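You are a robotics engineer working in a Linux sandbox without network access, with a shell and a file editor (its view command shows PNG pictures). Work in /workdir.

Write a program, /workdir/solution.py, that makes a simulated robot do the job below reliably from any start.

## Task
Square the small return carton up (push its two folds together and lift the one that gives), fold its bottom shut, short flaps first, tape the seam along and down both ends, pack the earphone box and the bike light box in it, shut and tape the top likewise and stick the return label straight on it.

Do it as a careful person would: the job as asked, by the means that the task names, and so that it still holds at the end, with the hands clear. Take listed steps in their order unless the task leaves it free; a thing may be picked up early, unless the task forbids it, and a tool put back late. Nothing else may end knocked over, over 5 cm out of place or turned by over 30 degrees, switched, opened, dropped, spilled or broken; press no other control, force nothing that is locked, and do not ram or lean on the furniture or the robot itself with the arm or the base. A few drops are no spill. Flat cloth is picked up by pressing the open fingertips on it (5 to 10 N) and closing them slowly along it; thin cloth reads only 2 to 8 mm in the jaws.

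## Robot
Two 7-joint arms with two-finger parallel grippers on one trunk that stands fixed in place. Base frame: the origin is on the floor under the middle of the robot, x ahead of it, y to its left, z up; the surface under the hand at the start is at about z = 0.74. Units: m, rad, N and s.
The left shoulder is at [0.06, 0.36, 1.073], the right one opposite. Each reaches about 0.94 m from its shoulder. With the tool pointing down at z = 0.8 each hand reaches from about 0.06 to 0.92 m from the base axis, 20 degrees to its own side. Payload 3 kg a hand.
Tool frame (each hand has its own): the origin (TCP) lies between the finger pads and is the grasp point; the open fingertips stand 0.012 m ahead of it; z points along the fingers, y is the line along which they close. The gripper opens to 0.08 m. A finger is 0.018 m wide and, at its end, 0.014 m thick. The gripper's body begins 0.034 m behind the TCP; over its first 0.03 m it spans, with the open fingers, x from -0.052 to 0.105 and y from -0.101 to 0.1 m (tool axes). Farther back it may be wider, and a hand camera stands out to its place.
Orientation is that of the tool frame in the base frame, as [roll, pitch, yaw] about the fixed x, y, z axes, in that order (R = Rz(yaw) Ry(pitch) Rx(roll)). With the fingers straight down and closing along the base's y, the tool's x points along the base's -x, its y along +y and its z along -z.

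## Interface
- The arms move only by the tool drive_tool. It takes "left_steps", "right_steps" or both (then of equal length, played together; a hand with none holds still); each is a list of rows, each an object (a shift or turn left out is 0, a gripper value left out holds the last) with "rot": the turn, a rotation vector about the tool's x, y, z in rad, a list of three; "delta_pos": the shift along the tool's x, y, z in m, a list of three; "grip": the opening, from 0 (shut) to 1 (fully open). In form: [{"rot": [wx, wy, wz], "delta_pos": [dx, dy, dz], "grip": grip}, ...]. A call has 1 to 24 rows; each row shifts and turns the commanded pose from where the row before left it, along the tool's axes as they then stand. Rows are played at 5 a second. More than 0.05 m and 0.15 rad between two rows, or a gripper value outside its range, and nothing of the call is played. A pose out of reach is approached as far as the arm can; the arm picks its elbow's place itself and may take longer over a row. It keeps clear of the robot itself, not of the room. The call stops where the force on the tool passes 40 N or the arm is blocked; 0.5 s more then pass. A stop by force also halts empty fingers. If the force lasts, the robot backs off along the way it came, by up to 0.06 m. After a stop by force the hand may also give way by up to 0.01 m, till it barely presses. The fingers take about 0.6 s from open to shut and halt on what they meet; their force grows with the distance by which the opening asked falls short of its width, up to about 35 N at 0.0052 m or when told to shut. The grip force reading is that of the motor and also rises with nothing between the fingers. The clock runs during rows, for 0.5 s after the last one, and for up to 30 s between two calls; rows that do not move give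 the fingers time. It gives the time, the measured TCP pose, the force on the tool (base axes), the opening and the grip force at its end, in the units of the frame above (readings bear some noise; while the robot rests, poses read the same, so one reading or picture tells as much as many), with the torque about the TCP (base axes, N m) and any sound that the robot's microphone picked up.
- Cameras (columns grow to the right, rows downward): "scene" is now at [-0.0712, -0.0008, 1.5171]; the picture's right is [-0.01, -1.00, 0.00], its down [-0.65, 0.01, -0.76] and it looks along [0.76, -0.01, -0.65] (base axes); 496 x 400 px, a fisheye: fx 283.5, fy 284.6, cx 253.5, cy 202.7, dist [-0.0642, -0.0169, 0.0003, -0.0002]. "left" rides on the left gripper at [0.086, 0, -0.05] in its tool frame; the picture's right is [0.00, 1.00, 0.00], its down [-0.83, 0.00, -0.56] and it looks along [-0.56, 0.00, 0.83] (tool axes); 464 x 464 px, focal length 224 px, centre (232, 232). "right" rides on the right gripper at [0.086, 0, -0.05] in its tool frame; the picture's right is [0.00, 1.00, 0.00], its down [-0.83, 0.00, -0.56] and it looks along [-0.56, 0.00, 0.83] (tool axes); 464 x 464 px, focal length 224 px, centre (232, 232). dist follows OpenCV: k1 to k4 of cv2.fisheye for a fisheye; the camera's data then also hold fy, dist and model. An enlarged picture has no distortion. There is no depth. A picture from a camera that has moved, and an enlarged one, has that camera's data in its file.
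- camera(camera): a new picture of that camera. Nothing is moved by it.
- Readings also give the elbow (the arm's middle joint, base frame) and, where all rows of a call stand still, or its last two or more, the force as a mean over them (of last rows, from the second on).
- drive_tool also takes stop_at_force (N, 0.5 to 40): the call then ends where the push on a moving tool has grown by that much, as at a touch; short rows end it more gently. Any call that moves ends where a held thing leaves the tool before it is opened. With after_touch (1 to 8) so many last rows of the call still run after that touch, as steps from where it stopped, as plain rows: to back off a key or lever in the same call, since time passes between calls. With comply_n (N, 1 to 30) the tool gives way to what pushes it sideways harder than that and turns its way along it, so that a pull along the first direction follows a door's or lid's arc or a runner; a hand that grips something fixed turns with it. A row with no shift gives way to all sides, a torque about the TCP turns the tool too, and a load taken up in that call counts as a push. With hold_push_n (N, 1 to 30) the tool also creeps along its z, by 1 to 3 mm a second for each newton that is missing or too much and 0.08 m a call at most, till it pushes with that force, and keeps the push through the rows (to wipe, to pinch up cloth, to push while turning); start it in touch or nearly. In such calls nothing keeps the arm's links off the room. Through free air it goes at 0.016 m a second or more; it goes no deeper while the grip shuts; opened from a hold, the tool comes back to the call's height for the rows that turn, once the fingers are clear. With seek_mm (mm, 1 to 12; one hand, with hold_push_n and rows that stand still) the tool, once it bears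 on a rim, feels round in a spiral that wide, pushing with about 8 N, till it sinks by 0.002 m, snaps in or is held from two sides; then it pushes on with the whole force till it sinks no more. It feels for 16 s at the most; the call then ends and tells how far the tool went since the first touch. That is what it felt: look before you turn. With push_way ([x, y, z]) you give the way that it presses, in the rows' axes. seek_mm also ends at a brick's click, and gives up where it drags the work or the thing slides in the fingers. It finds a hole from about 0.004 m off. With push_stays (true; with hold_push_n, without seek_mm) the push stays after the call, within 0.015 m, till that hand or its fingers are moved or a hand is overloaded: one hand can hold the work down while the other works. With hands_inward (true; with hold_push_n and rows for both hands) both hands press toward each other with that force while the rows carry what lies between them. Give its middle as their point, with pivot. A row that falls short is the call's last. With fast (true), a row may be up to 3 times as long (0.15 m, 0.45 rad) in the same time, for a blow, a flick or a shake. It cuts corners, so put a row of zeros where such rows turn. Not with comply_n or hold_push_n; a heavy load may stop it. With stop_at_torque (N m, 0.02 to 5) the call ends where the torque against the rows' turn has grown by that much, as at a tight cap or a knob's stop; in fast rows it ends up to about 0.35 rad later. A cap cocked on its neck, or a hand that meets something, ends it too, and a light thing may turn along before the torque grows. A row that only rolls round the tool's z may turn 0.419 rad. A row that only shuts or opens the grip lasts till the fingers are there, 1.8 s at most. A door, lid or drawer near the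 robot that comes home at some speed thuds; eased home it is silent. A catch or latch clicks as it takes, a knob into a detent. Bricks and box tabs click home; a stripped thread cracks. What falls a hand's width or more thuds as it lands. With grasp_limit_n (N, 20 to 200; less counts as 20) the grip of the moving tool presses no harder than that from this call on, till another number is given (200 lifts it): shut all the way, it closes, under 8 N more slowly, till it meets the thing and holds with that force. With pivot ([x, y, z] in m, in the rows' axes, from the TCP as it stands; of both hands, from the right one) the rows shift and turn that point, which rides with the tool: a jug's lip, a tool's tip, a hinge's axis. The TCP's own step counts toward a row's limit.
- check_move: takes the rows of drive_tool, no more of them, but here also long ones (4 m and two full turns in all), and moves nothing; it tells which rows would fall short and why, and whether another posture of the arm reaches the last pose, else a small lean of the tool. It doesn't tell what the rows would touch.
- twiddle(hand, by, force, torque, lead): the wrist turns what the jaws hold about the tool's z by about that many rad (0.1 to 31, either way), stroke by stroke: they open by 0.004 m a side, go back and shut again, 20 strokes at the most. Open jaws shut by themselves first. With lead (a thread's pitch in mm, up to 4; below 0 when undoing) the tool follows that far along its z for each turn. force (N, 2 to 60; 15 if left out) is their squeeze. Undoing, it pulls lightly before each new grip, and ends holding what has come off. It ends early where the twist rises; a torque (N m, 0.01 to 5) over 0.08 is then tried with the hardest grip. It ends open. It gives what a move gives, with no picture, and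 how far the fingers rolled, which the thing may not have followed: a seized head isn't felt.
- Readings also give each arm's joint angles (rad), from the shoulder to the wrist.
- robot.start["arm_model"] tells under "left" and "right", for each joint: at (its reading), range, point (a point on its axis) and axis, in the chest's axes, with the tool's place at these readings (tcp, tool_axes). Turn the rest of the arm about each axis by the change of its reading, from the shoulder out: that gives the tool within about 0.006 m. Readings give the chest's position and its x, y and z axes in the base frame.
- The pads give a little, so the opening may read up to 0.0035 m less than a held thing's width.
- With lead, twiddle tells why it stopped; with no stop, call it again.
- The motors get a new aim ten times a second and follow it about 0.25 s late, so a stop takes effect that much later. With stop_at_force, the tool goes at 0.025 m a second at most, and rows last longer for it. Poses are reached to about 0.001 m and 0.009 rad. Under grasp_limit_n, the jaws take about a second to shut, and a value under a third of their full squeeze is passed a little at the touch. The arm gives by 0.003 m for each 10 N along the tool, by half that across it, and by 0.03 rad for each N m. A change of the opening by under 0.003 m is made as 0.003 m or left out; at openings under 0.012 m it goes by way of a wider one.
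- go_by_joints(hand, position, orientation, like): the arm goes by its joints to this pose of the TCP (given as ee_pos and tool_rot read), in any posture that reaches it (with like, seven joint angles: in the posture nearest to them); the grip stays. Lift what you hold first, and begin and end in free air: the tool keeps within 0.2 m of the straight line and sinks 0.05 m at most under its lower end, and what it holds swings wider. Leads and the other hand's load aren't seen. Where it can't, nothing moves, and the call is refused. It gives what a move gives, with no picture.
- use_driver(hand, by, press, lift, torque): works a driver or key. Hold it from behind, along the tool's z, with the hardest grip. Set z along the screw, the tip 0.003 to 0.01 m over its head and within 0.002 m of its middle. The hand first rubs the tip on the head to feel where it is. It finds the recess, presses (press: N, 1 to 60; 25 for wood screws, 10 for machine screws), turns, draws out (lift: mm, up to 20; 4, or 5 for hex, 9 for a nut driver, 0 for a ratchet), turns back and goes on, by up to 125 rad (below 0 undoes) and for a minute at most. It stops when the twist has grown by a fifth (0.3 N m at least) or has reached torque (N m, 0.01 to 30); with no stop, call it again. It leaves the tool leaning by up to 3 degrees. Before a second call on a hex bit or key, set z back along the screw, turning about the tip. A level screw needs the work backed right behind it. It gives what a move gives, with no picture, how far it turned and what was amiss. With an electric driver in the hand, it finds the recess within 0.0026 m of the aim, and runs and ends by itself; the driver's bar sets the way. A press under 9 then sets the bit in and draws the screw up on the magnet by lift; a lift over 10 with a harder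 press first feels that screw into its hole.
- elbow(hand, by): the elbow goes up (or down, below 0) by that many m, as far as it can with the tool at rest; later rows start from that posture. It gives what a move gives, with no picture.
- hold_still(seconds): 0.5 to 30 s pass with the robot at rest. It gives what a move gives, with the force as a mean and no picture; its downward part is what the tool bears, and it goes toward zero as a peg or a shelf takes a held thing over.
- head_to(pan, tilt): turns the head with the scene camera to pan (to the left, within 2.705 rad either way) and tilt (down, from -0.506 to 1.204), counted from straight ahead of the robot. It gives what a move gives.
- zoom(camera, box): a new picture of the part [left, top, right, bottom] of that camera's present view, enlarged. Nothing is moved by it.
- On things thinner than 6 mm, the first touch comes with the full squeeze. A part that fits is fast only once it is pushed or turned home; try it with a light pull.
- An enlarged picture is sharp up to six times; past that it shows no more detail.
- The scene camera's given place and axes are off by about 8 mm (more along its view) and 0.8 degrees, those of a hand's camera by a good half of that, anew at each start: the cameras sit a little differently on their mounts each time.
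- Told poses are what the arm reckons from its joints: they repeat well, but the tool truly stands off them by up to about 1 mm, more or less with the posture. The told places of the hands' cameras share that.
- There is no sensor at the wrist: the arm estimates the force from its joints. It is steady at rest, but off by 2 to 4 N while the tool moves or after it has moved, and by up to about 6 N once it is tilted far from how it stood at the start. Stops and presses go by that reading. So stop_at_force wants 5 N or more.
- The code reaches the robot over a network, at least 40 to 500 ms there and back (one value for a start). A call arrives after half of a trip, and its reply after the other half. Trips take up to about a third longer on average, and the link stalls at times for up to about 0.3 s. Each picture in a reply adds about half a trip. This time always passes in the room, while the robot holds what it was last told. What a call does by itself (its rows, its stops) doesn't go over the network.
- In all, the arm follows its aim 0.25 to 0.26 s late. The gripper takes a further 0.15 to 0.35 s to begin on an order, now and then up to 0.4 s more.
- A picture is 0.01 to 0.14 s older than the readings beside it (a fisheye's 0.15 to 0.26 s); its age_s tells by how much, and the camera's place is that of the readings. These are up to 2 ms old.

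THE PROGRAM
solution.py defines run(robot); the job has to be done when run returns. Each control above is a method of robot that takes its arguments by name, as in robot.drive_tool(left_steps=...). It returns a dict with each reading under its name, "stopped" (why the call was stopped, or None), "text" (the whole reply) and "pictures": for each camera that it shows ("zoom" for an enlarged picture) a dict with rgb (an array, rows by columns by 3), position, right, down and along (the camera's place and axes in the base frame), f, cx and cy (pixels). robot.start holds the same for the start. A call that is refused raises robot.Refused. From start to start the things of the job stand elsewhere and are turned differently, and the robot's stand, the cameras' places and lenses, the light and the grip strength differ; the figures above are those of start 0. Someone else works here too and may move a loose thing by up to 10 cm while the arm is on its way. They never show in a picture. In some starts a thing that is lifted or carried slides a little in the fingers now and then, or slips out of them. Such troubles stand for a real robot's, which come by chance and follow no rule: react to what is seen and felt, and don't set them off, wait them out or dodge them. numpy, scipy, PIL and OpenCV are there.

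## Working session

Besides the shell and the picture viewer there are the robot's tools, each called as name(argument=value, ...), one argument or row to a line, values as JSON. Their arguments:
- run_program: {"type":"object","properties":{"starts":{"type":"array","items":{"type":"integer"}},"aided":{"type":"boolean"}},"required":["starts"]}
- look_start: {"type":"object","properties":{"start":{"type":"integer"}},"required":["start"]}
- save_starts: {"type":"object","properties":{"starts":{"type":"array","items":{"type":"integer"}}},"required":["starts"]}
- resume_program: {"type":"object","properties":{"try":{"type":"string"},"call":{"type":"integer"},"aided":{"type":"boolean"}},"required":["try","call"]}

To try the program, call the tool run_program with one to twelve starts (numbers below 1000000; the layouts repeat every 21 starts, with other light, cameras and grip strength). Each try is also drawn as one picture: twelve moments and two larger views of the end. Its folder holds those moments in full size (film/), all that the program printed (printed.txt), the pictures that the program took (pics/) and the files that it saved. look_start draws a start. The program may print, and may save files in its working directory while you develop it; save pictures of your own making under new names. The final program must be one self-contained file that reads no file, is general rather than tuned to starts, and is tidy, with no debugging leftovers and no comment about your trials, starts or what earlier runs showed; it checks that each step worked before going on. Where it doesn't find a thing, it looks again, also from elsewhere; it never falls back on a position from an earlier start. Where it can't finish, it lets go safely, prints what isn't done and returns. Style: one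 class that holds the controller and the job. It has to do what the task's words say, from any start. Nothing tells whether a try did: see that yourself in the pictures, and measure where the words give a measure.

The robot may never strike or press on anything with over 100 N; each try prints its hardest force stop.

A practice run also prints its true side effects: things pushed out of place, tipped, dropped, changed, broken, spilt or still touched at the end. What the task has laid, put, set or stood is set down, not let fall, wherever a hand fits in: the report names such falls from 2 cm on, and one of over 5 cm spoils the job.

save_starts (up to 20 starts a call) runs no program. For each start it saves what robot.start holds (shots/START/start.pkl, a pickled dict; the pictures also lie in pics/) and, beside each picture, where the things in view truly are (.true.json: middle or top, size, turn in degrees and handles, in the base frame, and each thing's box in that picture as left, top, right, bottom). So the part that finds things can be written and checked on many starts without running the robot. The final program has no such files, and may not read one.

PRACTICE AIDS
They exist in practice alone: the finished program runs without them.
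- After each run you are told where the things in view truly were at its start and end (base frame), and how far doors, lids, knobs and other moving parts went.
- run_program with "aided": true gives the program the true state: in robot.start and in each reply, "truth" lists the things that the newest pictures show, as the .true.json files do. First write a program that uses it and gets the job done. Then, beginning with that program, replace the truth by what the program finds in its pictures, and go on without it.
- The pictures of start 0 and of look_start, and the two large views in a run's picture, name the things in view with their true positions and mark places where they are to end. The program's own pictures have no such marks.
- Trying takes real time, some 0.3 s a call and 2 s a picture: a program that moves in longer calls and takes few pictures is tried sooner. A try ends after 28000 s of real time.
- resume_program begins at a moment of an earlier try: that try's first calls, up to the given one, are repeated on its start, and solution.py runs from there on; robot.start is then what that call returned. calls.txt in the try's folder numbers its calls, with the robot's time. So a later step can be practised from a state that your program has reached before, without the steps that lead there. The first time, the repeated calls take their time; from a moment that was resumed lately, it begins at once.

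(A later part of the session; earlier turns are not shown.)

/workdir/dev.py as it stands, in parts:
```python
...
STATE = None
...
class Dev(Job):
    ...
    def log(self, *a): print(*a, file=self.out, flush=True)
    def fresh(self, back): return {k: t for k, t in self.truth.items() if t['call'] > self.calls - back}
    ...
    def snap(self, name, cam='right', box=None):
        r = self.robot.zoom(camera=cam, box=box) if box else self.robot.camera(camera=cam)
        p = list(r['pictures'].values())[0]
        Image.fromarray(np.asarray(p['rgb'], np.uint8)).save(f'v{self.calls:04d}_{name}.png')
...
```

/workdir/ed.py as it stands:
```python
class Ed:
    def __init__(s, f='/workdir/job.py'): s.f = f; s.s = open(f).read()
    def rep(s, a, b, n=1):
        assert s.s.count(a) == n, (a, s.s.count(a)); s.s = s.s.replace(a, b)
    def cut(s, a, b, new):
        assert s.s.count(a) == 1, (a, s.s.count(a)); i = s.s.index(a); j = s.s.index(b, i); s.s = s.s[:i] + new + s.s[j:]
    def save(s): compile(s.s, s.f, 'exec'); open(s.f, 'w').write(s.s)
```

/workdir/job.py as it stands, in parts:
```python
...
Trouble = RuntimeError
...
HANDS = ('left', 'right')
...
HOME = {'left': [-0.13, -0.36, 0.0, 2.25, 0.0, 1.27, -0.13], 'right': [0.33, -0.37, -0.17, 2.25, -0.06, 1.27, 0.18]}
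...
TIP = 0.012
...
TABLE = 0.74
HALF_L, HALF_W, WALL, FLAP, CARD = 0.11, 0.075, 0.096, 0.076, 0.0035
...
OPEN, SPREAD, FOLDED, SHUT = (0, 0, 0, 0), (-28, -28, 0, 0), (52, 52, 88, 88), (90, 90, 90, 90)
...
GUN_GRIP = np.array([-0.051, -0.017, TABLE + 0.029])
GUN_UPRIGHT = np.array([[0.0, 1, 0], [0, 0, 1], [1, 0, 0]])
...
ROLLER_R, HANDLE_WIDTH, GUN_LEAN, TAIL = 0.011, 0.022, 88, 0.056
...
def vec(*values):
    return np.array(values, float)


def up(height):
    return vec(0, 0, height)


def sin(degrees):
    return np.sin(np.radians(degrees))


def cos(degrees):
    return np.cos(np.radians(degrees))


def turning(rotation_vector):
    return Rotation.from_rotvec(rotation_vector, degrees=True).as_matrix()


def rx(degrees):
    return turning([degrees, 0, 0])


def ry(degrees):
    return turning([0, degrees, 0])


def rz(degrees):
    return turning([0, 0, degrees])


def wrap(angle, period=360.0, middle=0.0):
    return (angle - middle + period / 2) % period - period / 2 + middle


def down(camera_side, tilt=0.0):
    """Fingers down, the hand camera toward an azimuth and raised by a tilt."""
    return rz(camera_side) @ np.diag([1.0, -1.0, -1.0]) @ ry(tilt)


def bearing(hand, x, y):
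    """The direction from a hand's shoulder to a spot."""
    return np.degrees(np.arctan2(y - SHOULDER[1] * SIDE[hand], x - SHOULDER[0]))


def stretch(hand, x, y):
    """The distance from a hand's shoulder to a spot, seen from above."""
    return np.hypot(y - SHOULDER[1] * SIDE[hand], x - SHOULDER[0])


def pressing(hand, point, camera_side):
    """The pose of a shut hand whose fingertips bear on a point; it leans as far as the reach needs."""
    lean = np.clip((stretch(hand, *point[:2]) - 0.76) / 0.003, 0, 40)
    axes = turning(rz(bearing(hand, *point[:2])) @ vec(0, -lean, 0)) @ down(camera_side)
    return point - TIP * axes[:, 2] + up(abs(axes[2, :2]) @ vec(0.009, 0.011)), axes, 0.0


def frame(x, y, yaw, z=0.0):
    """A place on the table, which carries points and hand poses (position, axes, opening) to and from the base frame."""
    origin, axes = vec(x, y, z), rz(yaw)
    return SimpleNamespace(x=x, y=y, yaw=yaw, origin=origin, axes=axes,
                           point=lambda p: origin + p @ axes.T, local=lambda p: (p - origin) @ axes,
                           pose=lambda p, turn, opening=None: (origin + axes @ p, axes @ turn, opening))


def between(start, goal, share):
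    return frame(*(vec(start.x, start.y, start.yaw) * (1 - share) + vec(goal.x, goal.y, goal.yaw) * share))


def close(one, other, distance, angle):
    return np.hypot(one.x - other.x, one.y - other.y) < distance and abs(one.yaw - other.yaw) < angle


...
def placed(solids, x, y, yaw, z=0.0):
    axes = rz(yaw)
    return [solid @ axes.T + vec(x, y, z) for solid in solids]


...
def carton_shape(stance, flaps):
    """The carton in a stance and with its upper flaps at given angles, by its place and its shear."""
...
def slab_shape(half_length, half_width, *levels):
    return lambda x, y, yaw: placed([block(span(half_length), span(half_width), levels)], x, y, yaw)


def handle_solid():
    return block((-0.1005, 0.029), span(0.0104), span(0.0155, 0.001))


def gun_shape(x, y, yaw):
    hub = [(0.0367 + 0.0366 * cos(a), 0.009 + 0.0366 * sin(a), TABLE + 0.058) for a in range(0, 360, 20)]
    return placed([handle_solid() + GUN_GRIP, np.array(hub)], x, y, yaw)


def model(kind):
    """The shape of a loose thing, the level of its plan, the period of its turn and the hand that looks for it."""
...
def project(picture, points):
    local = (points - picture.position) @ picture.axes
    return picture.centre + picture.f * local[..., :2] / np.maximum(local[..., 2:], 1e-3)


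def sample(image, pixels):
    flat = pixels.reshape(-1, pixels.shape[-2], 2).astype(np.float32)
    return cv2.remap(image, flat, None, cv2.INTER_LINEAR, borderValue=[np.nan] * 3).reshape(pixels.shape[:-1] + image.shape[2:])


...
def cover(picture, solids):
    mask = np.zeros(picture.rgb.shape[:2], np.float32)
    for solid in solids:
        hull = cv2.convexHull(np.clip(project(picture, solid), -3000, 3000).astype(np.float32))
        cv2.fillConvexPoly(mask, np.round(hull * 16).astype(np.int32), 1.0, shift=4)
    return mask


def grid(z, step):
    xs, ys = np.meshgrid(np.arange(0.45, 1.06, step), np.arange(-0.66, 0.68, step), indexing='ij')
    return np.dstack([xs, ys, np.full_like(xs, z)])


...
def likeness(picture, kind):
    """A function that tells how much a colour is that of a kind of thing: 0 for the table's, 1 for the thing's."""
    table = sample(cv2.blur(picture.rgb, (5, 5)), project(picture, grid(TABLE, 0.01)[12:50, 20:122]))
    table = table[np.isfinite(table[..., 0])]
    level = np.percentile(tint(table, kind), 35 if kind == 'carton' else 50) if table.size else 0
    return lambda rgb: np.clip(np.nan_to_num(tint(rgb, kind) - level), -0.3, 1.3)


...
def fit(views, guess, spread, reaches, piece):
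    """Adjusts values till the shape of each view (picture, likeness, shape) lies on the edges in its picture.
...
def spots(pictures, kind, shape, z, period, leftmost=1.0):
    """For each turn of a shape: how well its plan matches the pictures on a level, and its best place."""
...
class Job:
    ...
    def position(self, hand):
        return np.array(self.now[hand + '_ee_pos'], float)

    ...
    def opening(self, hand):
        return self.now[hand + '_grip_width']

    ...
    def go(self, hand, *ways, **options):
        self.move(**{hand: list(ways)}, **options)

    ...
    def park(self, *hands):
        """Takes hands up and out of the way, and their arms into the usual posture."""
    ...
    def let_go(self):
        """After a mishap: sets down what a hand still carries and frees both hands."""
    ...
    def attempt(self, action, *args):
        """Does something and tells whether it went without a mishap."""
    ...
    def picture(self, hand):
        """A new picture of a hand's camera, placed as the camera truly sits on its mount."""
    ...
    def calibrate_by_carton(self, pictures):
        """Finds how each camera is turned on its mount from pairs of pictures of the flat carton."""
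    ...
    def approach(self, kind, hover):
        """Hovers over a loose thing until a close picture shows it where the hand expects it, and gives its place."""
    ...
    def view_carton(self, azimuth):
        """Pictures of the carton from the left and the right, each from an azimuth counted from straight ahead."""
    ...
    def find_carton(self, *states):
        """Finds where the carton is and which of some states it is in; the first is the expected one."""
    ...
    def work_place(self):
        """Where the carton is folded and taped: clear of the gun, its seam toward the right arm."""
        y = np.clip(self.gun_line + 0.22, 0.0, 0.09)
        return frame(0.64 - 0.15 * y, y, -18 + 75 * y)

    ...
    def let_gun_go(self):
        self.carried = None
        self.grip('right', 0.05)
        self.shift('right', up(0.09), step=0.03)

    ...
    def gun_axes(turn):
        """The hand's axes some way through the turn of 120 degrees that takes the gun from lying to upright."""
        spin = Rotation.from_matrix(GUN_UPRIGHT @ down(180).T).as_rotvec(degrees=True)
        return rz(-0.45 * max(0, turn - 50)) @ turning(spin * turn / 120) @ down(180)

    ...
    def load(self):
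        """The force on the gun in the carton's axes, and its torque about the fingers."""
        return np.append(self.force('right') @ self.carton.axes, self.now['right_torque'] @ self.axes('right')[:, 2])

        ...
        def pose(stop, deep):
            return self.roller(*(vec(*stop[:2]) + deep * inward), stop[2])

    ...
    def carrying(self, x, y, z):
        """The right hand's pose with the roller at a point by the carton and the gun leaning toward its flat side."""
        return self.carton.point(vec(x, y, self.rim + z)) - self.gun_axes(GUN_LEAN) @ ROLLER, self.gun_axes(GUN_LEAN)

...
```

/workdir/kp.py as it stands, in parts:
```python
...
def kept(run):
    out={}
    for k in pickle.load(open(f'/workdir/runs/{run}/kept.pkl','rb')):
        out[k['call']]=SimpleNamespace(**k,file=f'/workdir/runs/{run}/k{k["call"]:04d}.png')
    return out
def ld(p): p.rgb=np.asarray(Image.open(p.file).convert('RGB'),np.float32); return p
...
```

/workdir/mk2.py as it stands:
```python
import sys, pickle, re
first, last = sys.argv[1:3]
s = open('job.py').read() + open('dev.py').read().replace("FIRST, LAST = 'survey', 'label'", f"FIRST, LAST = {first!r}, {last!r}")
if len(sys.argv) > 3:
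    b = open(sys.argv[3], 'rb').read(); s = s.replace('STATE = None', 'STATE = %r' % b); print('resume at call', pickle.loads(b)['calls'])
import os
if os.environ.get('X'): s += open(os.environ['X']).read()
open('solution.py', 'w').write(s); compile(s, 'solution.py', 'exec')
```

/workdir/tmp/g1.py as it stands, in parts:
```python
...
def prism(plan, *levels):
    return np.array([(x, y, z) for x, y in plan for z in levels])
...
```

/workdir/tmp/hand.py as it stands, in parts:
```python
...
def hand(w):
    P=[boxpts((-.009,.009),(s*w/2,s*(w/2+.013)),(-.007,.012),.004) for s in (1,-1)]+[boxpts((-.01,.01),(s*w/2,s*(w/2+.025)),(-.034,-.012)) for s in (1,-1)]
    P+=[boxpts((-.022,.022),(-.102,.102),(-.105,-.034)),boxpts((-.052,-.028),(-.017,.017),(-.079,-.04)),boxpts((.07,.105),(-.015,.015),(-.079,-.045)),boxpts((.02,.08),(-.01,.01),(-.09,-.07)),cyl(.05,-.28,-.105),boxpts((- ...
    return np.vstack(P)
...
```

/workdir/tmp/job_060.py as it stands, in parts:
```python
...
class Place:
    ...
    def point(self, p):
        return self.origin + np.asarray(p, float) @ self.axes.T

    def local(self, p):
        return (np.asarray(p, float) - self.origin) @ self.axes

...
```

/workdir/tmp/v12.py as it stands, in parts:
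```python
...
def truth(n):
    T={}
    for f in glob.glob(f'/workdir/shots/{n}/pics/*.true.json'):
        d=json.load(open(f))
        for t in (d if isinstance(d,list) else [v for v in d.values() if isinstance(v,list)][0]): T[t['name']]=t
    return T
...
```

View /workdir/tmp/a.png

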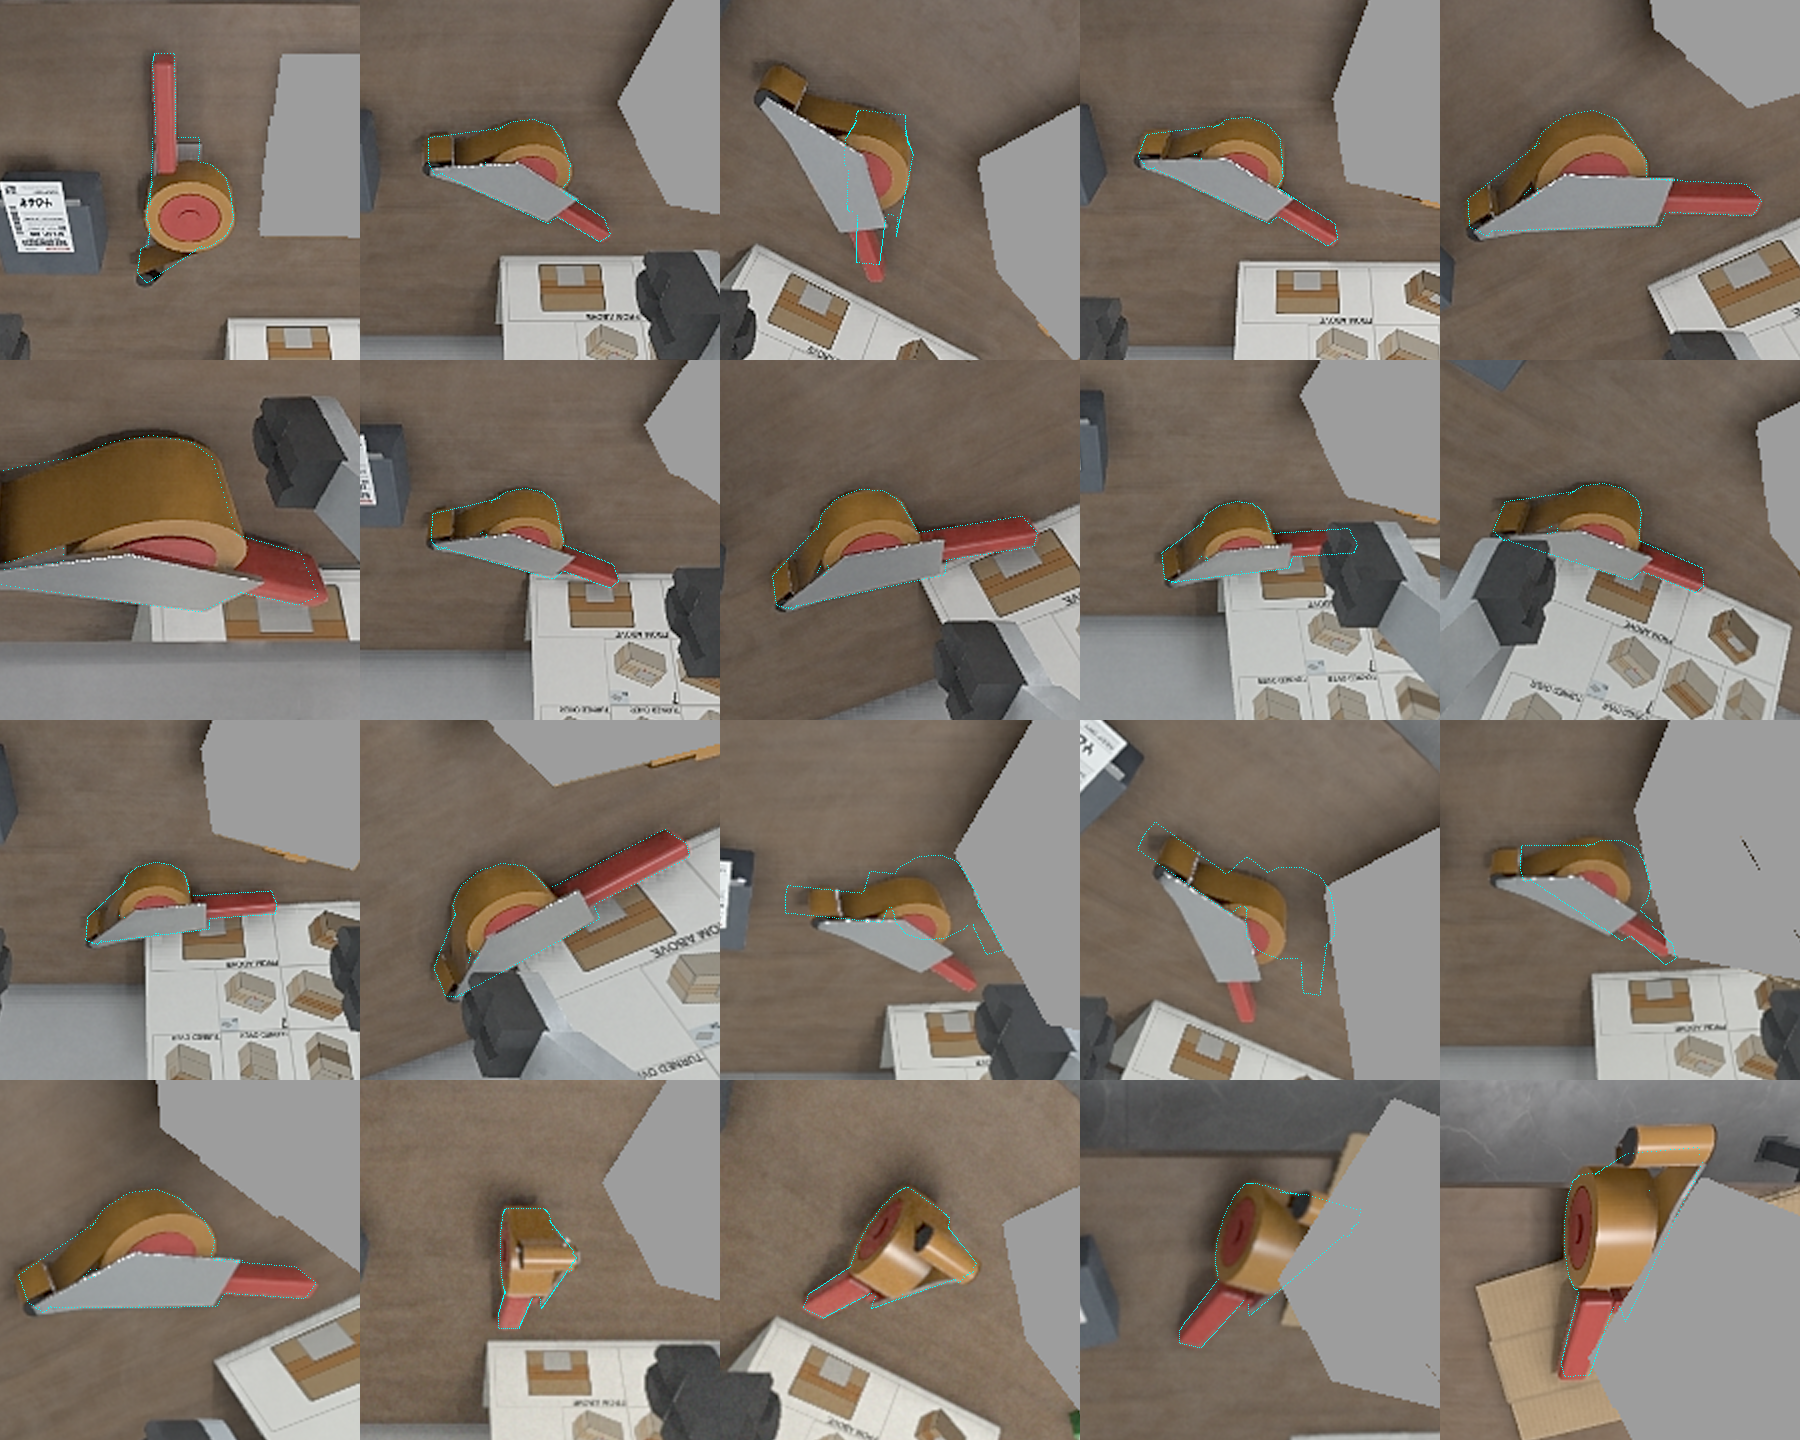

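```bash
cd /workdir; cat > tmp/e69.py <<'E'
import sys; sys.path.insert(0,'/workdir')
from ed import Ed
e=Ed()
e.rep("""GUN_UPRIGHT = np.array([[0.0, 1, 0], [0, 0, 1], [1, 0, 0]])
""","""GUN_UPRIGHT = np.array([[0.0, 1, 0], [0, 0, 1], [1, 0, 0]])
GUN_RESTS = {'flat': (0, 0), 'on its back': (0, 184), 'on its rim': (-90, -21), 'on its edge': (90, 3)}
""")
e.rep("""CONTRAST = {'carton': 0.118, 'tape': 0.45, 'earphone box': 1.0, 'bike light box': 0.8, 'tape gun': 1.1, 'label': 0.9}
""","""CONTRAST = {'carton': 0.118, 'tape': 0.45, 'earphone box': 1.0, 'bike light box': 0.8, 'tape gun': 1.1, 'whole gun': 1.2,
            'label': 0.9}
""")
e.rep("""def span(half, middle=0.0):""","""def prism(plan, *levels):
    return np.array([(x, y, z) for x, y in plan for z in levels])


def circle(x, y, radius):
    return [(x + radius * cos(angle), y + radius * sin(angle)) for angle in range(0, 360, 20)]


def span(half, middle=0.0):""")
e.cut("def gun_shape(x, y, yaw):","def model(kind):",'''def gun_shape(x, y, yaw):
    """The red parts of the gun as it lies flat."""
    return placed([handle_solid() + GUN_GRIP, prism(circle(0.0367, 0.009, 0.0366), TABLE + 0.058)], x, y, yaw)


def gun_parts(rest, x=0.0, y=0.0, yaw=0.0):
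    """The gun's handle, roll, run of tape and side plate, rolled and pitched as it has come to rest."""
    roll, pitch = GUN_RESTS[rest]
    parts = [handle_solid() + GUN_GRIP - up(TABLE), prism(circle(0.038, 0.01, 0.053), 0.005, 0.054),
             prism([(0.08, 0.03), (0.133, -0.06), (0.152, -0.048)], 0.005, 0.053),
             prism([(-0.043, -0.035), (-0.043, 0.021), (0.065, 0.021), (0.143, -0.05)], 0.0)]
    parts = [part @ (ry(pitch) @ rx(roll)).T for part in parts]
    return placed(parts, x, y, yaw, TABLE - np.vstack(parts)[:, 2].min())


''')
e.rep("""            'label': np.minimum(g, b)}[kind]""","""            'whole gun': 2 * r - g - b, 'label': np.minimum(g, b)}[kind]""")
e.rep("""class Job:
""",'''def match_fallen_gun(picture):
    """The score, place and rest with which the whole gun fits a picture best."""
    like = likeness(picture, 'whole gun')
    seen = like(cv2.blur(picture.rgb, (3, 3))) > 0.5
    roll = vec(*max(spots([picture], 'whole gun', slab_shape(0.03, 0.03, TABLE), TABLE + 0.04, 10))[1][:2])

    def overlap(rest, place):
        *parts, plate = gun_parts(rest, *place)
        plate_in_front = np.cross(plate[1] - plate[0], plate[2] - plate[0]) @ (picture.position - plate[0]) > 0
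        expected = cover(picture, parts) > cover(picture, [plate]) * plate_in_front
        around = cv2.dilate(expected.astype(np.uint8), np.ones((41, 41))) > 0
        return np.sum(expected & seen) / (np.sum(expected | seen & around) + 1)

    def match(rest, guess):
        place, quality = fit([(picture, like, lambda *place: gun_parts(rest, *place)[:3])], guess, (0.03, 0.03, 20),
                             (0.03, 0.02, 0.012, 0.008, 0.005, 0.004), 0.008)
        return overlap(rest, place) + quality / 2, tuple(place), rest

    guesses = [(rest, (*(roll + vec(back, 0) - gun_parts(rest, yaw=yaw)[1].mean(0)[:2]), yaw))
               for rest in GUN_RESTS for yaw in range(0, 360, 15) for back in (0, 0.03)]
    return max(match(*guess) for guess in sorted(guesses, key=lambda guess: overlap(*guess))[-16:])


class Job:
''')
e.rep("""        self.gun_home = None
""","""        self.gun_home = None
        self.gun_rest = 'flat'
""")
e.save()
E
python3 tmp/e69.py; cat > tmp/g3.py <<'E'
import sys; sys.path.insert(0,"/workdir")
from kp import *
import time
np.set_printoptions(precision=3)
def red(p):
    kind='tape gun'; shape, level, period, _ = model(kind)
    guesses = spots([p], kind, shape, level, period); best=max(guesses)
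    rivals = [best, max((score, guess) for score, guess in guesses if abs(wrap(guess[2] - best[1][2], period)) > 60)]
    views, reaches = [(p, likeness(p, kind), shape)], (0.018, 0.012, 0.008, 0.005, 0.004, 0.003)
    return max(score+fit(views, guess, (0.02, 0.02, 10), reaches, 0.008)[1] for score, guess in rivals)
for run,cs in (('068_start9',(15,220,222,224,226,231,233,235,237,362,367,369,371,397)),('065_start3',(275,277,279,281)),('064_start15',(319,321,323,325)),('063_start10',(40,42,45,47)),('063_start13',(40,42,44)),('063_start16',(47,49)),('063_start8',(40,))):
    K=kept(run)
    for c in cs:
        p=ld(K[c]); r=red(p); t=time.time()
        if not run.startswith('063'): p.rgb[cover(p,carton_shape(p.stance,p.flaps)(*p.carton))>0]=128
        sc,pl,rest=match_fallen_gun(p); tr=p.truth.get('red tape gun')
        print(run,c,p.hand[0],'red %.2f | %.2f'%(r,sc),rest,np.array(pl),'%.1fs'%(time.time()-t),tr and (tr['centre'],tr['yaw'],tr['tilt']))
E
python3 tmp/g3.py
```

```text
068_start9 15 r red 1.64 | 1.36 flat [ 0.72  -0.311  0.255] 2.5s None
068_start9 220 r red 0.46 | 0.44 flat [  0.815  -0.322 121.234] 2.7s None
068_start9 222 r red 0.51 | 0.36 flat [  1.057  -0.1   201.383] 3.0s ([0.819, -0.199, 0.767], -129.0, 176)
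068_start9 224 r red 0.52 | 1.15 on its back [ 0.826 -0.197 50.336] 2.9s None
068_start9 226 r red 0.49 | 1.17 on its back [ 0.825 -0.196 50.027] 2.4s ([0.822, -0.2, 0.767], -129.0, 174)
068_start9 231 l red 0.17 | 0.21 on its edge [  1.045  -0.126 332.392] 2.5s None
068_start9 233 l red 0.58 | 0.37 on its rim [  0.973  -0.111 172.962] 2.7s None
068_start9 235 l red 0.53 | 0.83 on its back [ 0.827 -0.194 47.968] 2.8s None
068_start9 237 l red 0.01 | 0.14 flat [  1.065   0.086 173.238] 2.3s None
068_start9 362 r red 0.58 | 0.62 flat [  0.934  -0.363 131.759] 1.7s None
068_start9 367 r red 0.58 | 0.45 flat [  0.855  -0.367 108.966] 2.6s ([0.904, -0.232, 0.767], -120.0, 175)
068_start9 369 r red 0.51 | 0.41 flat [  0.937  -0.352 142.893] 2.5s ([0.905, -0.232, 0.768], -120.0, 174)
068_start9 371 r red 0.48 | 0.51 flat [ 0.999 -0.151 19.593] 2.8s ([0.904, -0.231, 0.767], -119.0, 176)
068_start9 397 r red 0.52 | 0.52 on its back [ 1.072 -0.129 11.496] 2.4s ([0.915, -0.232, 0.767], -115.0, 176)
065_start3 275 r red 0.63 | 0.54 on its back [ 1.009 -0.08  40.679] 2.8s None
065_start3 277 r red 0.54 | 0.44 flat [  1.096  -0.073 171.319] 2.6s None
065_start3 279 r red 0.50 | 0.43 flat [ 0.949 -0.078 93.003] 2.6s None
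065_start3 281 r red 0.54 | 0.49 on its back [ 1.046  0.028 91.521] 2.6s None
064_start15 319 r red 0.45 | 0.41 on its edge [  0.838  -0.213 295.322] 2.7s None
064_start15 321 r red 0.50 | 0.70 on its back [ 0.879 -0.115 48.381] 2.6s None
064_start15 323 r red 0.48 | 0.53 on its rim [  1.013  -0.022 184.023] 2.4s None
064_start15 325 r red 0.49 | 1.15 on its back [ 0.881 -0.117 48.159] 2.6s None
063_start10 40 r red 0.50 | 1.11 on its rim [  0.832  -0.177 180.158] 2.6s None
063_start10 42 r red 0.65 | 1.16 on its rim [  0.83   -0.175 179.834] 2.6s ([0.825, -0.209, 0.789], 179.0, 90)
063_start10 45 r red 0.49 | 1.14 on its rim [  0.833  -0.177 180.248] 2.4s None
063_start10 47 r red 0.62 | 1.15 on its rim [  0.83   -0.175 180.052] 2.0s ([0.825, -0.209, 0.789], 179.0, 90)
063_start13 40 r red 0.68 | 0.55 on its edge [  0.734  -0.155 356.715] 1.2s ([0.673, -0.171, 0.789], 163.0, 90)
063_start13 42 r red 0.64 | 0.55 on its edge [  0.734  -0.157 355.339] 2.8s ([0.673, -0.171, 0.789], 163.0, 90)
063_start13 44 r red 0.26 | 0.55 on its back [ 0.765 -0.052 65.707] 2.6s ([0.678, -0.168, 0.789], 162.0, 90)
063_start16 47 r red 0.72 | 0.47 on its edge [ 0.645 -0.104 15.689] 1.7s ([0.581, -0.142, 0.792], -178.0, 90)
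063_start16 49 r red 0.70 | 0.46 on its edge [ 0.645 -0.104 15.949] 1.6s ([0.581, -0.142, 0.792], -178.0, 90)
063_start8 40 r red 0.42 | 1.07 on its back [ 0.831 -0.333 19.39 ] 1.5s None
```

```bash
cd /workdir; cat > tmp/e69b.py <<'E'
import sys; sys.path.insert(0,'/workdir')
from ed import Ed
e=Ed()
e.cut("def match_fallen_gun(picture):","class Job:",'''def match_fallen_gun(picture):
    """The score, place and rest with which the whole gun fits the red and orange patches of a picture best."""
    like, rgb, points = likeness(picture, 'whole gun'), cv2.blur(picture.rgb, (3, 3)), grid(TABLE + 0.04, 0.005)
    pixels = project(picture, points)
    count, patches = cv2.connectedComponents((like(rgb) > 0.5).astype(np.uint8))
    red = (likeness(picture, 'tape gun')(rgb) > 0.5) & (patches > 0) & (cover(picture, [points[::10, ::10].reshape(-1, 3)]) > 0)
    red = np.bincount(patches[red], minlength=count)
    seen = (red > 0.1 * red.max())[patches]

    def middle(mask):
        weights = np.nan_to_num(sample(mask.astype(np.float32), pixels))
        return np.tensordot(weights, points[..., :2], 2) / (weights.sum() + 1e-6)

    def expected(rest, place):
        *parts, plate = gun_parts(rest, *place)
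        plate_in_front = np.cross(plate[1] - plate[0], plate[2] - plate[0]) @ (picture.position - plate[0]) > 0
        return cover(picture, parts) > cover(picture, [plate]) * plate_in_front

    def overlap(rest, place):
        mask = expected(rest, place)
        return np.sum(mask & seen) / (np.sum(mask | seen) + 1)

    def match(rest, guess):
        place, quality = fit([(picture, like, lambda *place: gun_parts(rest, *place)[:3])], guess, (0.03, 0.03, 20),
                             (0.03, 0.02, 0.012, 0.008, 0.005, 0.004), 0.008)
        return overlap(rest, place) + quality / 2, tuple(place), rest

    spot = middle(seen)
    guesses = [(rest, (*(2 * spot - middle(expected(rest, (*spot, yaw)))), yaw)) for rest in GUN_RESTS for yaw in range(0, 360, 12)]
    return max(match(*guess) for guess in sorted(guesses, key=lambda guess: overlap(*guess))[-10:])


''')
e.save()
E
python3 tmp/e69b.py; python3 tmp/g3.py
```

```text
068_start9 15 r red 1.64 | 1.36 flat [ 0.72  -0.31   0.334] 1.4s None
068_start9 220 r red 0.46 | 1.08 on its back [ 0.822 -0.193 50.527] 2.0s None
068_start9 222 r red 0.51 | 1.08 on its back [ 0.823 -0.193 50.387] 2.2s ([0.819, -0.199, 0.767], -129.0, 176)
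068_start9 224 r red 0.52 | 1.15 on its back [ 0.826 -0.197 50.337] 2.0s None
068_start9 226 r red 0.49 | 1.17 on its back [ 0.825 -0.196 50.027] 2.1s ([0.822, -0.2, 0.767], -129.0, 174)
068_start9 231 l red 0.17 | 0.18 on its back [  0.96   -0.119 138.609] 2.0s None
068_start9 233 l red 0.58 | 0.50 on its rim [  0.915  -0.074 126.628] 2.0s None
068_start9 235 l red 0.53 | 0.75 on its back [ 0.827 -0.194 47.802] 1.9s None
068_start9 237 l red 0.01 | 0.00 on its edge [  0.   0. 348.] 1.2s None
068_start9 362 r red 0.58 | 1.14 on its back [ 0.908 -0.226 56.802] 2.0s None
068_start9 367 r red 0.58 | 1.18 on its back [ 0.908 -0.227 59.297] 2.0s ([0.904, -0.232, 0.767], -120.0, 175)
068_start9 369 r red 0.51 | 1.04 on its back [ 0.907 -0.226 59.772] 0.8s ([0.905, -0.232, 0.768], -120.0, 174)
068_start9 371 r red 0.48 | 1.11 on its back [ 0.912 -0.227 59.874] 1.0s ([0.904, -0.231, 0.767], -119.0, 176)
068_start9 397 r red 0.52 | 1.20 on its back [ 0.92  -0.229 63.779] 2.0s ([0.915, -0.232, 0.767], -115.0, 176)
065_start3 275 r red 0.63 | 1.04 on its back [ 0.986 -0.129 90.768] 1.9s None
065_start3 277 r red 0.54 | 1.07 on its back [ 0.985 -0.13  91.778] 2.4s None
065_start3 279 r red 0.50 | 1.09 on its back [ 0.987 -0.128 91.269] 2.4s None
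065_start3 281 r red 0.54 | 1.22 on its back [ 0.987 -0.129 91.258] 2.1s None
064_start15 319 r red 0.45 | 0.62 on its back [ 0.889 -0.07  35.776] 2.4s None
064_start15 321 r red 0.50 | 0.44 flat [ 0.837 -0.176 64.572] 2.2s None
064_start15 323 r red 0.48 | 1.04 on its back [ 0.879 -0.117 48.119] 1.5s None
064_start15 325 r red 0.49 | 1.15 on its back [ 0.881 -0.117 48.155] 2.3s None
063_start10 40 r red 0.50 | 1.03 on its rim [  0.833  -0.177 180.159] 1.9s None
063_start10 42 r red 0.65 | 1.16 on its rim [  0.83   -0.175 179.854] 1.9s ([0.825, -0.209, 0.789], 179.0, 90)
063_start10 45 r red 0.49 | 0.36 on its rim [  0.932  -0.158 193.388] 1.7s None
063_start10 47 r red 0.62 | 1.14 on its rim [  0.83   -0.175 180.033] 1.7s ([0.825, -0.209, 0.789], 179.0, 90)
063_start13 40 r red 0.68 | 1.05 on its rim [  0.683  -0.139 164.326] 0.9s ([0.673, -0.171, 0.789], 163.0, 90)
063_start13 42 r red 0.64 | 1.04 on its rim [  0.683  -0.139 164.41 ] 1.0s ([0.673, -0.171, 0.789], 163.0, 90)
063_start13 44 r red 0.26 | 0.21 flat [  0.761  -0.175 131.762] 0.9s ([0.678, -0.168, 0.789], 162.0, 90)
063_start16 47 r red 0.72 | 0.95 on its rim [  0.583  -0.111 184.372] 0.9s ([0.581, -0.142, 0.792], -178.0, 90)
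063_start16 49 r red 0.70 | 0.97 on its rim [  0.583  -0.111 184.372] 1.0s ([0.581, -0.142, 0.792], -178.0, 90)
063_start8 40 r red 0.42 | 1.00 on its back [ 0.831 -0.333 19.394] 1.6s None
```

```bash
cd /workdir; sed -i "s/if not run.startswith('063'): p.rgb/if 0: p.rgb/" tmp/g3.py; python3 tmp/g3.py | cut -c1-70 | awk '{print $1,$2,$7,$8,$9,$10}' | paste - - ; python3 - <<'E'
from kp import *
np.set_printoptions(precision=3)
for t in (12,20,30,40,50,60,70,80,88):
    A=Job.gun_axes(t); g=np.array([-A[:,0],A[:,1],-A[:,2]]).T
    com=g@vec(-.12,.052,0)
    print(t,'L %.0f S %.0f'%(np.degrees(np.arcsin(-A[2,2])),np.degrees(np.arctan2(A[2,1],A[2,0]))),'normal az %.0f'%np.degrees(np.arctan2(A[1,2],A[0,2])),'handle',A[:,0],'com-roller',com)
E
grep -A14 "left the tool" runs/062_start0/log.txt | grep "see tape gun" | head; grep -A14 "675 stopped" runs/060_start4/log.txt | cut -c1-200
```

```text
068_start9 15 1.34 flat [ 0.72	068_start9 220 1.05 on its back
068_start9 222 1.08 on its back	068_start9 224 1.15 on its back
068_start9 226 1.15 on its back	068_start9 231 0.67 on its edge
068_start9 233 0.40 on its rim	068_start9 235 0.73 on its rim
068_start9 237 0.00 on its edge	068_start9 362 1.13 on its back
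068_start9 367 1.18 on its back	068_start9 369 1.04 on its back
068_start9 371 1.16 on its back	068_start9 397 1.18 on its back
065_start3 275 1.02 on its back	065_start3 277 1.25 on its back
065_start3 279 1.07 on its back	065_start3 281 1.15 on its back
064_start15 319 0.99 on its back	064_start15 321 0.96 on its back
064_start15 323 1.09 on its back	064_start15 325 1.14 on its back
063_start10 40 1.03 on its rim	063_start10 42 1.16 on its rim
063_start10 45 0.36 on its rim	063_start10 47 1.14 on its rim
063_start13 40 1.05 on its rim	063_start13 42 1.04 on its rim
063_start13 44 0.21 flat [ 0.761	063_start16 47 0.95 on its rim
063_start16 49 0.97 on its rim	063_start8 40 1.00 on its back
12 L 80 S 42 normal az 132 handle [-0.985  0.113  0.127] com-roller [-0.112  0.065  0.021]
20 L 74 S 39 normal az 129 handle [-0.96   0.177  0.218] com-roller [-0.104  0.071  0.035]
30 L 66 S 36 normal az 126 handle [-0.911  0.244  0.333] com-roller [-0.092  0.077  0.053]
40 L 58 S 33 normal az 123 handle [-0.844  0.293  0.449] com-roller [-0.078  0.079  0.069]
50 L 50 S 30 normal az 120 handle [-0.762  0.323  0.561] com-roller [-0.062  0.078  0.084]
60 L 42 S 27 normal az 112 handle [-0.638  0.385  0.667] com-roller [-0.039  0.078  0.097]
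70 L 34 S 23 normal az 104 handle [-0.504  0.407  0.762] com-roller [-0.017  0.071  0.108]
80 L 27 S 19 normal az 96 handle [-0.368  0.39   0.844] com-roller [0.004 0.059 0.117]
88 L 21 S 16 normal az 89 handle [-0.266  0.349  0.899] com-roller [0.018 0.046 0.121]
[369 #165] see tape gun 0.61 0.95: (0.676 -0.293 -20.8) d[ 1.1 -1.4] -0.2 tilt 0 z 0.769
[381 #172] see tape gun 0.68 1.00: (0.677 -0.293 -20.5) d[ 0.1 -0.9] -0.5 tilt 0 z 0.769
[844 #362] see tape gun 0.57 1.00: (0.600 -0.288 -23.6) d[ 1.1 -0.8] -0.4 tilt 0 z 0.769
[858 #369] see tape gun 0.64 1.00: (0.601 -0.288 -23.2) d[ 0.3 -0.8] -0.8 tilt 0 z 0.769
[990 #420] see tape gun 0.58 0.86: (0.798 -0.162 -144.1)
[1001 #427] see tape gun 0.58 0.89: (0.798 -0.162 -143.8)
[1021 #436] see tape gun 0.58 0.86: (0.798 -0.162 -144.0)
   !! 675 stopped in row 10 (right hand): the held thing left the tool; the commanded pose is now the measured one
~~~~~~~~~~~^^
  File "solution.py", line 652, in tape_seam
    self.lay_strip(False)
    ~~~~~~~~~~~~~~^^^^^^^
  File "solution.py", line 575, in lay_strip
    self.take_gun()
    ~~~~~~~~~~~~~^^
  File "solution.py", line 1035, in take_gun
    self.go('right', *self.gun_raising(), step=0.02, turn=0.1)
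    ~~~~~~~^^^^^^^^^^^^^^^^^^^^^^^^^^^^^^^^^^^^^^^^^^^^^^^^^^^
  File "solution.py", line 172, in go
    self.move(**{hand: list(ways)}, **options)
    ~~~~~~~~~^^^^^^^^^^^^^^^^^^^^^^^^^^^^^^^^^
  File "solution.py", line 160, in move
```

```bash
cd /workdir; cat > tmp/e69c.py <<'E'
import sys; sys.path.insert(0,'/workdir')
from ed import Ed
e=Ed()
e.rep("""GUN_RESTS = {'flat': (0, 0), 'on its back': (0, 184), 'on its rim': (-90, -21), 'on its edge': (90, 3)}
""","""GUN_RESTS = {'flat': (0, 0), 'on its back': (0, 184), 'on its rim': (-90, -21), 'on its edge': (90, 3)}
UPTURNED_GRIP = np.array([0.128, -0.017, TABLE + 0.019])
""")
e.rep("""            wound_up = abs(self.now[hand + '_joint angles'][6] - HOME[hand][6]) > 2.4
""","""            twist = abs(vec(*self.now[hand + '_joint angles']) - HOME[hand])
            wound_up = twist[6] > 2.4 or hand == 'right' and twist[2] > 0.15
""")
e.rep("""        if found:
            x, y, yaw = values if quality > 0.4 else guess
""","""        place, rest = values if quality > 0.4 else guess, 'flat'
        if kind == 'tape gun' and known and not found:
            score, place, rest = match_fallen_gun(picture)
            found = score > 0.85
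        if found:
            x, y, yaw = place
""")
e.rep("""FEEDER if kind == 'label' else 0)
        self.report('see %s %.2f %.2f %s' % (kind, score, quality, found))""","""FEEDER if kind == 'label' else 0)
            self.rests[kind] = rest
        self.report('see %s %.2f %.2f %s' % (kind, score, quality, found and rest.split()[-1]))""")
e.rep("""        self.gun_rest = 'flat'
""","")
e.rep("""        self.things = {}
""","""        self.things, self.rests = {}, {}
""")
e.cut("    def view_carton(self, azimuth):","        distance, slant =",'''    def view_carton(self, azimuth):
        """Takes pictures of the carton from the left and the right, each from an azimuth counted from straight ahead."""
''')
e.rep("""        return [self.picture(hand) for hand in HANDS]

    def match_carton""","""        self.pictures = [self.picture(hand) for hand in HANDS]

    def match_carton""")
e.rep("""        self.park(*HANDS)
        for azimuth, least in ((130, 0.5), (105, 0.42), (140, 0.4), (120, 0.35)):
            self.pictures = self.view_carton(azimuth)
""","""        self.attempt(self.park, *HANDS)
        for azimuth, least in ((130, 0.5), (105, 0.42), (140, 0.4), (120, 0.35)):
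            if not self.attempt(self.view_carton, azimuth):
                continue
""")
e.rep("""        self.calibrate_by_carton(overview + self.pictures + self.view_carton(90))
""","""        overview += self.pictures
        self.view_carton(90)
        self.calibrate_by_carton(overview + self.pictures)
""")
e.rep("""        self.park('right')
        return self.approach('tape gun', hover)
""","""        self.park('right')
        gun = self.approach('tape gun', hover)
        if self.rests['tape gun'] != 'flat':
            raise Trouble('the tape gun has fallen over')
        return gun
""")
e.rep("""        \"\"\"The hand's axes some way through the turn of 120 degrees that takes the gun from lying to upright.\"\"\"
        spin = Rotation.from_matrix(GUN_UPRIGHT @ down(180).T).as_rotvec(degrees=True)
        return rz(-0.45 * max(0, turn - 50)) @ turning(spin * turn / 120) @ down(180)
""","""        \"\"\"The hand's axes some way through the turn of 120 degrees that takes the gun from lying to upright. The gun's
        weight stays behind its roller and toward its side plate, so that it would fall flat.\"\"\"
        spin, late = Rotation.from_matrix(GUN_UPRIGHT @ down(180).T).as_rotvec(degrees=True), max(0, turn - 50)
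        return rz(-0.45 * late) @ turning(spin * turn / 120) @ down(180) @ rz(-0.42 * late)
""")
e.rep("self.carrying(-0.04, -0.17, 0.03)","self.carrying(0.01, -0.17, 0.03)")
e.cut("    def tidy_gun(self):","    # ---------------------------------------------------------------- taping",'''    def topple_gun(self):
        """Pushes a gun that stands on its roll over onto its side plate."""
        gun, (_, roll, _, plate) = self.things['tape gun'], gun_parts(self.rests['tape gun'])
        middle, way = roll.mean(0), vec(0, np.sign(plate[0, 1]), 0)
        poses = [pressing('right', gun.point(middle + out * way + up(height)), wrap(gun.yaw + 90, 180, 270))
                 for out, height in ((-0.056, 0.24), (-0.056, 0.035), (0.025, 0.035), (0.025, 0.2))]
        self.go('right', (poses[0][0], down(225)), poses[0])
        self.go('right', *poses[1:], step=0.015)

    def draw_gun_nearer(self):
        """Presses on the roll of a gun that lies too far off for a grip and draws it near, its handle trailing."""
        gun, rest = self.things['tape gun'], self.rests['tape gun']
        roll, yaw = gun_parts(rest)[1], wrap(gun.yaw + 180 * (rest == 'flat'))
        start, goal = frame(*gun.point(roll.mean(0))[:2], yaw), frame(0.635, self.gun_line + 0.035, 0)

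        def on_roll(place, height):
            side = 270 + place.yaw
            lean = np.clip((stretch('right', place.x, place.y) - 0.76) / 0.003, 0, 60) * cos(side - bearing('right', place.x, place.y))
            axes = down(side, lean)
            return place.point(up(roll[:, 2].max() + height + 0.009 * abs(sin(lean)))) - TIP * axes[:, 2], axes, 0.06

        p, axes, _ = on_roll(start, 0.015)
        self.go('right', (vec(0.65, p[1], 1.05), down(180 + (90 + yaw) / 2)), (p - 0.08 * axes[:, 2] + up(0.04), axes), slack=0.03)
        self.go('right', on_roll(start, 0.015), step=0.02, slack=0.03)
        self.go('right', on_roll(start, -0.008), step=0.005, rest=2, slack=0.03)
        self.report('gun pressed')
        self.go('right', *[on_roll(between(start, goal, share), -0.008) for share in np.linspace(0.1, 1, 10)], step=0.012, turn=0.08)
        self.report('gun drawn')
        self.go('right', on_roll(goal, 0.1), step=0.02)

    def turn_gun_over(self):
        """Takes an upturned gun by the end of its handle, lets it hang and lays it down on its other side."""
        gun, head = self.things['tape gun'], frame(0.84, self.gun_line + 0.02, 0)

        def on_end(height, opening=None):
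            return gun.pose(UPTURNED_GRIP + up(height), down(180), opening)

        def over_head(angle):
            tilt = np.interp(angle, [10, 35, 90], [-35, -60, 0])
            return head.pose(vec(-0.28 * sin(angle), 0, TABLE + 0.029 + 0.265 * cos(angle)), down(180, tilt))

        self.go('right', (vec(0.68, gun.y, 1.08), down(180 + gun.yaw / 2), 0.06), on_end(0.25), on_end(0.05))
        self.go('right', on_end(0), step=0.015, rest=1)
        self.grip('right', 0.0, limit=20)
        self.report('gun gripped by its end')
        if abs(self.opening('right') - HANDLE_WIDTH) > 0.004:
            raise Trouble('the tape gun is not in the hand')
        self.go('right', on_end(0.29), (over_head(10)[0] + up(0.02), down(180, 10)), step=0.02, turn=0.1)
        self.report('gun hangs')
        self.go('right', *[over_head(angle) for angle in range(10, 91, 10)], step=0.02, turn=0.1, rest=1)
        self.report('gun turned over')
        self.let_gun_go()

    def tidy_gun(self):
        """Sees to it that the gun lies in its place, and tells whether it does."""
        for tries_left in range(7, -1, -1):
            seen = self.attempt(self.search, 'tape gun')
            gun, rest = self.things['tape gun'], self.rests['tape gun']
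            if seen and rest == 'flat' and close(gun, self.gun_home, 0.025, 10):
                return True
            grip = gun.point(UPTURNED_GRIP if rest == 'on its back' else GUN_GRIP)
            x, y, _ = self.carton.local(grip)
            crowded = not seen or abs(x) < HALF_L + 0.1 and -HALF_W - 0.12 < y < 0
            if crowded and tries_left and self.carton.y < self.work_place().y + 0.08:
                self.attempt(self.slide_carton, frame(self.carton.x, self.work_place().y + 0.1, self.carton.yaw))
                self.find_carton()
            elif not (seen and tries_left):
                break
            elif rest in ('on its rim', 'on its edge'):
                self.attempt(self.topple_gun)
            elif stretch('right', *grip[:2]) > 0.795:
                self.attempt(self.draw_gun_nearer)
            elif rest == 'on its back':
                self.attempt(self.turn_gun_over)
            else:
                self.attempt(self.slide_gun, self.gun_home)
        print('The tape gun is not back in its place.')
        return False

''')
e.save()
E
python3 tmp/e69c.py
cat > x_slip.py <<'E'


def run(robot):
    d = Dev(robot); st = pickle.loads(STATE)
    for k in ('stance', 'flaps', 'front_is_left', 'gun_line', 'packed', 'taped'): setattr(d, k, st[k])
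    d.carton = frame(*st['carton']); d.gun_home = frame(*st['gun_home']); d.flaps = SHUT
    d.things = {n: frame(*v) for n, v in st['things'].items()}; d.things['tape gun'] = d.gun_home; d.rests['tape gun'] = 'flat'
    d.mounts = {h: (np.array(p), np.array(R)) for h, (p, R) in st['mounts'].items()}
    rep = d.report
    def report(what):
        if what.startswith('gun ') and 'slide' not in what:
            d.snap(what.replace(' ', '_'), 'scene', [230, 100, 430, 280]); t = d.fresh(1).get('red tape gun'); rep(what)
            d.log('      truth', t and (t['centre'], t['yaw'], t['tilt'], t['handles']), 'tcp', d.position('right'))
        else: rep(what)
    d.report = report
    if d.opening('right') > 0.015 and d.opening('right') < 0.03:
        d.carried = SimpleNamespace(hand='right', set_down=d.lay_gun_down)
        d.attempt(d.leave_carton)
    else: d.let_go()
    d.find_carton()
    d.log('TIDY', d.tidy_gun()); d.log('elbow', d.elbow)
E
python3 - <<'E'
import pickle
for r in ('068_start9','065_start3'):
    st=pickle.load(open(f'/workdir/runs/{r}/after_tape1.pkl','rb')); print(st['carton'],st['gun_home'],st['gun_line'],st['stance'],st['flaps'])
E
X=x_slip.py python3 mk2.py tape1 tape1 runs/068_start9/after_tape1.pkl; sed -n 205,210p runs/068_start9/calls.txt | cut -c1-150
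```

```text
(0.6294551308044926, -0.0005923640835962326, -14.687024047981652, 0.0) (0.7181402139133504, -0.2851091778536055, 1.147892936486656, 0.0) -0.28516185236264197 bottom up (90, 90, 90, 90)
(0.6546151264908092, -0.0038582843232523078, -16.071993782403425, 0.0) (0.7163781836254971, -0.23565322865570895, 1.919800597622796, 0.0) -0.2337591266790834 bottom up (90, 90, 90, 90)
resume at call 239
205 425.6 s drive_tool
206 426.5 s elbow
207 429.5 s drive_tool
208 430.4 s drive_tool
209 432.8 s drive_tool
210 435.0 s go_by_joints
```

resume_program(
  try="068_start9",
  call=207,
  aided=true,
)

```text
start 9: the program ran to its end; ended at 526 s after 51 calls; force stops 0; side effects: none; picture: runs/069_start9/film.png
truly, at the start (base frame, m): small return carton middle [0.695, 0.055, 0.742], turned -90.0 degrees; earphone box middle [0.585, 0.317, 0.757], turned 111.0 degrees; small return carton inside top [0.653, 0.055, 0.818], turned -90.0 degrees; bike light box middle [0.826, 0.333, 0.76], turned -40.0 degrees; return label middle [0.738, -0.475, 0.815], turned -90.0 degrees; small return carton back bottom flap middle [0.609, -0.095, 0.751], turned to 0.0 degrees (shut 90.0, open 0.0); red tape gun middle [0.719, -0.312, 0.769], turned 0.0 degrees; small return carton back wall middle [0.695, -0.095, 0.751], turned to 178.0 degrees (shut 90.0, open 0.0); small return carton left bottom flap middle [0.613, 0.09, 0.748], turned to 0.0 degrees (shut 90.0, open 0.0); small return carton left wall middle [0.695, 0.09, 0.748], turned to 2.0 degrees (shut 90.0, open 0.0); small return carton back top flap middle [0.781, -0.095, 0.751], turned to 0.0 degrees (shut 90.0, open 0.0); small return carton front bottom flap middle [0.609, 0.055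, 0.742], turned to 0.0 degrees (shut 90.0, open 0.0); small return carton left top flap middle [0.777, 0.09, 0.748], turned to 0.0 degrees (shut 90.0, open 0.0); label feeder middle [0.771, -0.475, 0.777], turned -90.0 degrees; small return carton front top flap middle [0.781, 0.055, 0.742], turned to 0.0 degrees (shut 90.0, open 0.0)
truly, at the end (base frame, m): small return carton middle [0.651, 0.071, 0.864], turned 165.0 degrees; earphone box middle [0.63, 0.445, 0.757], turned -180.0 degrees; small return carton inside top [0.631, -0.003, 0.906], turned 165.0 degrees; bike light box middle [0.76, 0.445, 0.76], turned 0.0 degrees; return label middle [0.738, -0.475, 0.815], turned -90.0 degrees; small return carton front bottom flap middle [0.641, 0.034, 0.912], turned to 90.3 degrees (shut 90.0, open 0.0); small return carton right bottom flap middle [0.556, 0.015, 0.908], turned to 90.0 degrees (shut 90.0, open 0.0); small return carton back bottom flap middle [0.615, -0.039, 0.912], turned to 89.9 degrees (shut 90.0, open 0.0); small return carton right wall middle [0.52, 0.027, 0.864], turned to 87.5 degrees (shut 90.0, open 0.0); small return carton left bottom flap middle [0.7, -0.02, 0.908], turned to 90.0 degrees (shut 90.0, open 0.0); small return carton back wall middle [0.605, -0.076, 0.864], turned to 92.5 degrees (shut 90.0, open 0.0); small return carton left wall middle [0.736, -0.031, 0.864], turned to 87.5 degrees (shut 90.0, open 0.0); small return carton front top flap middle [0.651, 0.07, 0.778], turned to 1.3 degrees (shut 90.0, open 0.0); small return carton right top flap middle [0.52, 0.027, 0.782], turned to 0.0 degrees (shut 90.0, open 0.0)
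truly, parts that move: small return carton back bottom flap turns from 90 (shut) to 0 (open) degrees: 0 at the start, -2.2 to 90 on the way, 89.9 at the end; small return carton back wall turns from 90 (shut) to 0 (open) degrees: 178 at the start, 45 to 178 on the way, 92.5 at the end; small return carton left bottom flap turns from 90 (shut) to 0 (open) degrees: 0 at the start, -0.1 to 122.7 on the way, 90 at the end; small return carton left wall turns from 90 (shut) to 0 (open) degrees: 2 at the start, 2 to 135 on the way, 87.5 at the end; small return carton back top flap turns from 90 (shut) to 0 (open) degrees: 0 at the start, -0.6 to 0.3 on the way, 0.2 at the end; small return carton front bottom flap turns from 90 (shut) to 0 (open) degrees: 0 at the start, 0 to 90.3 on the way, 90.3 at the end; small return carton left top flap turns from 90 (shut) to 0 (open) degrees: 0 at the start, 0 to 0 on the way, -0 at the end; small return carton front top flap turns from 90 (shut) to 0 (open) degrees: 0 at the start, 0 to 3.5 on the way, 1.3 at the end
```

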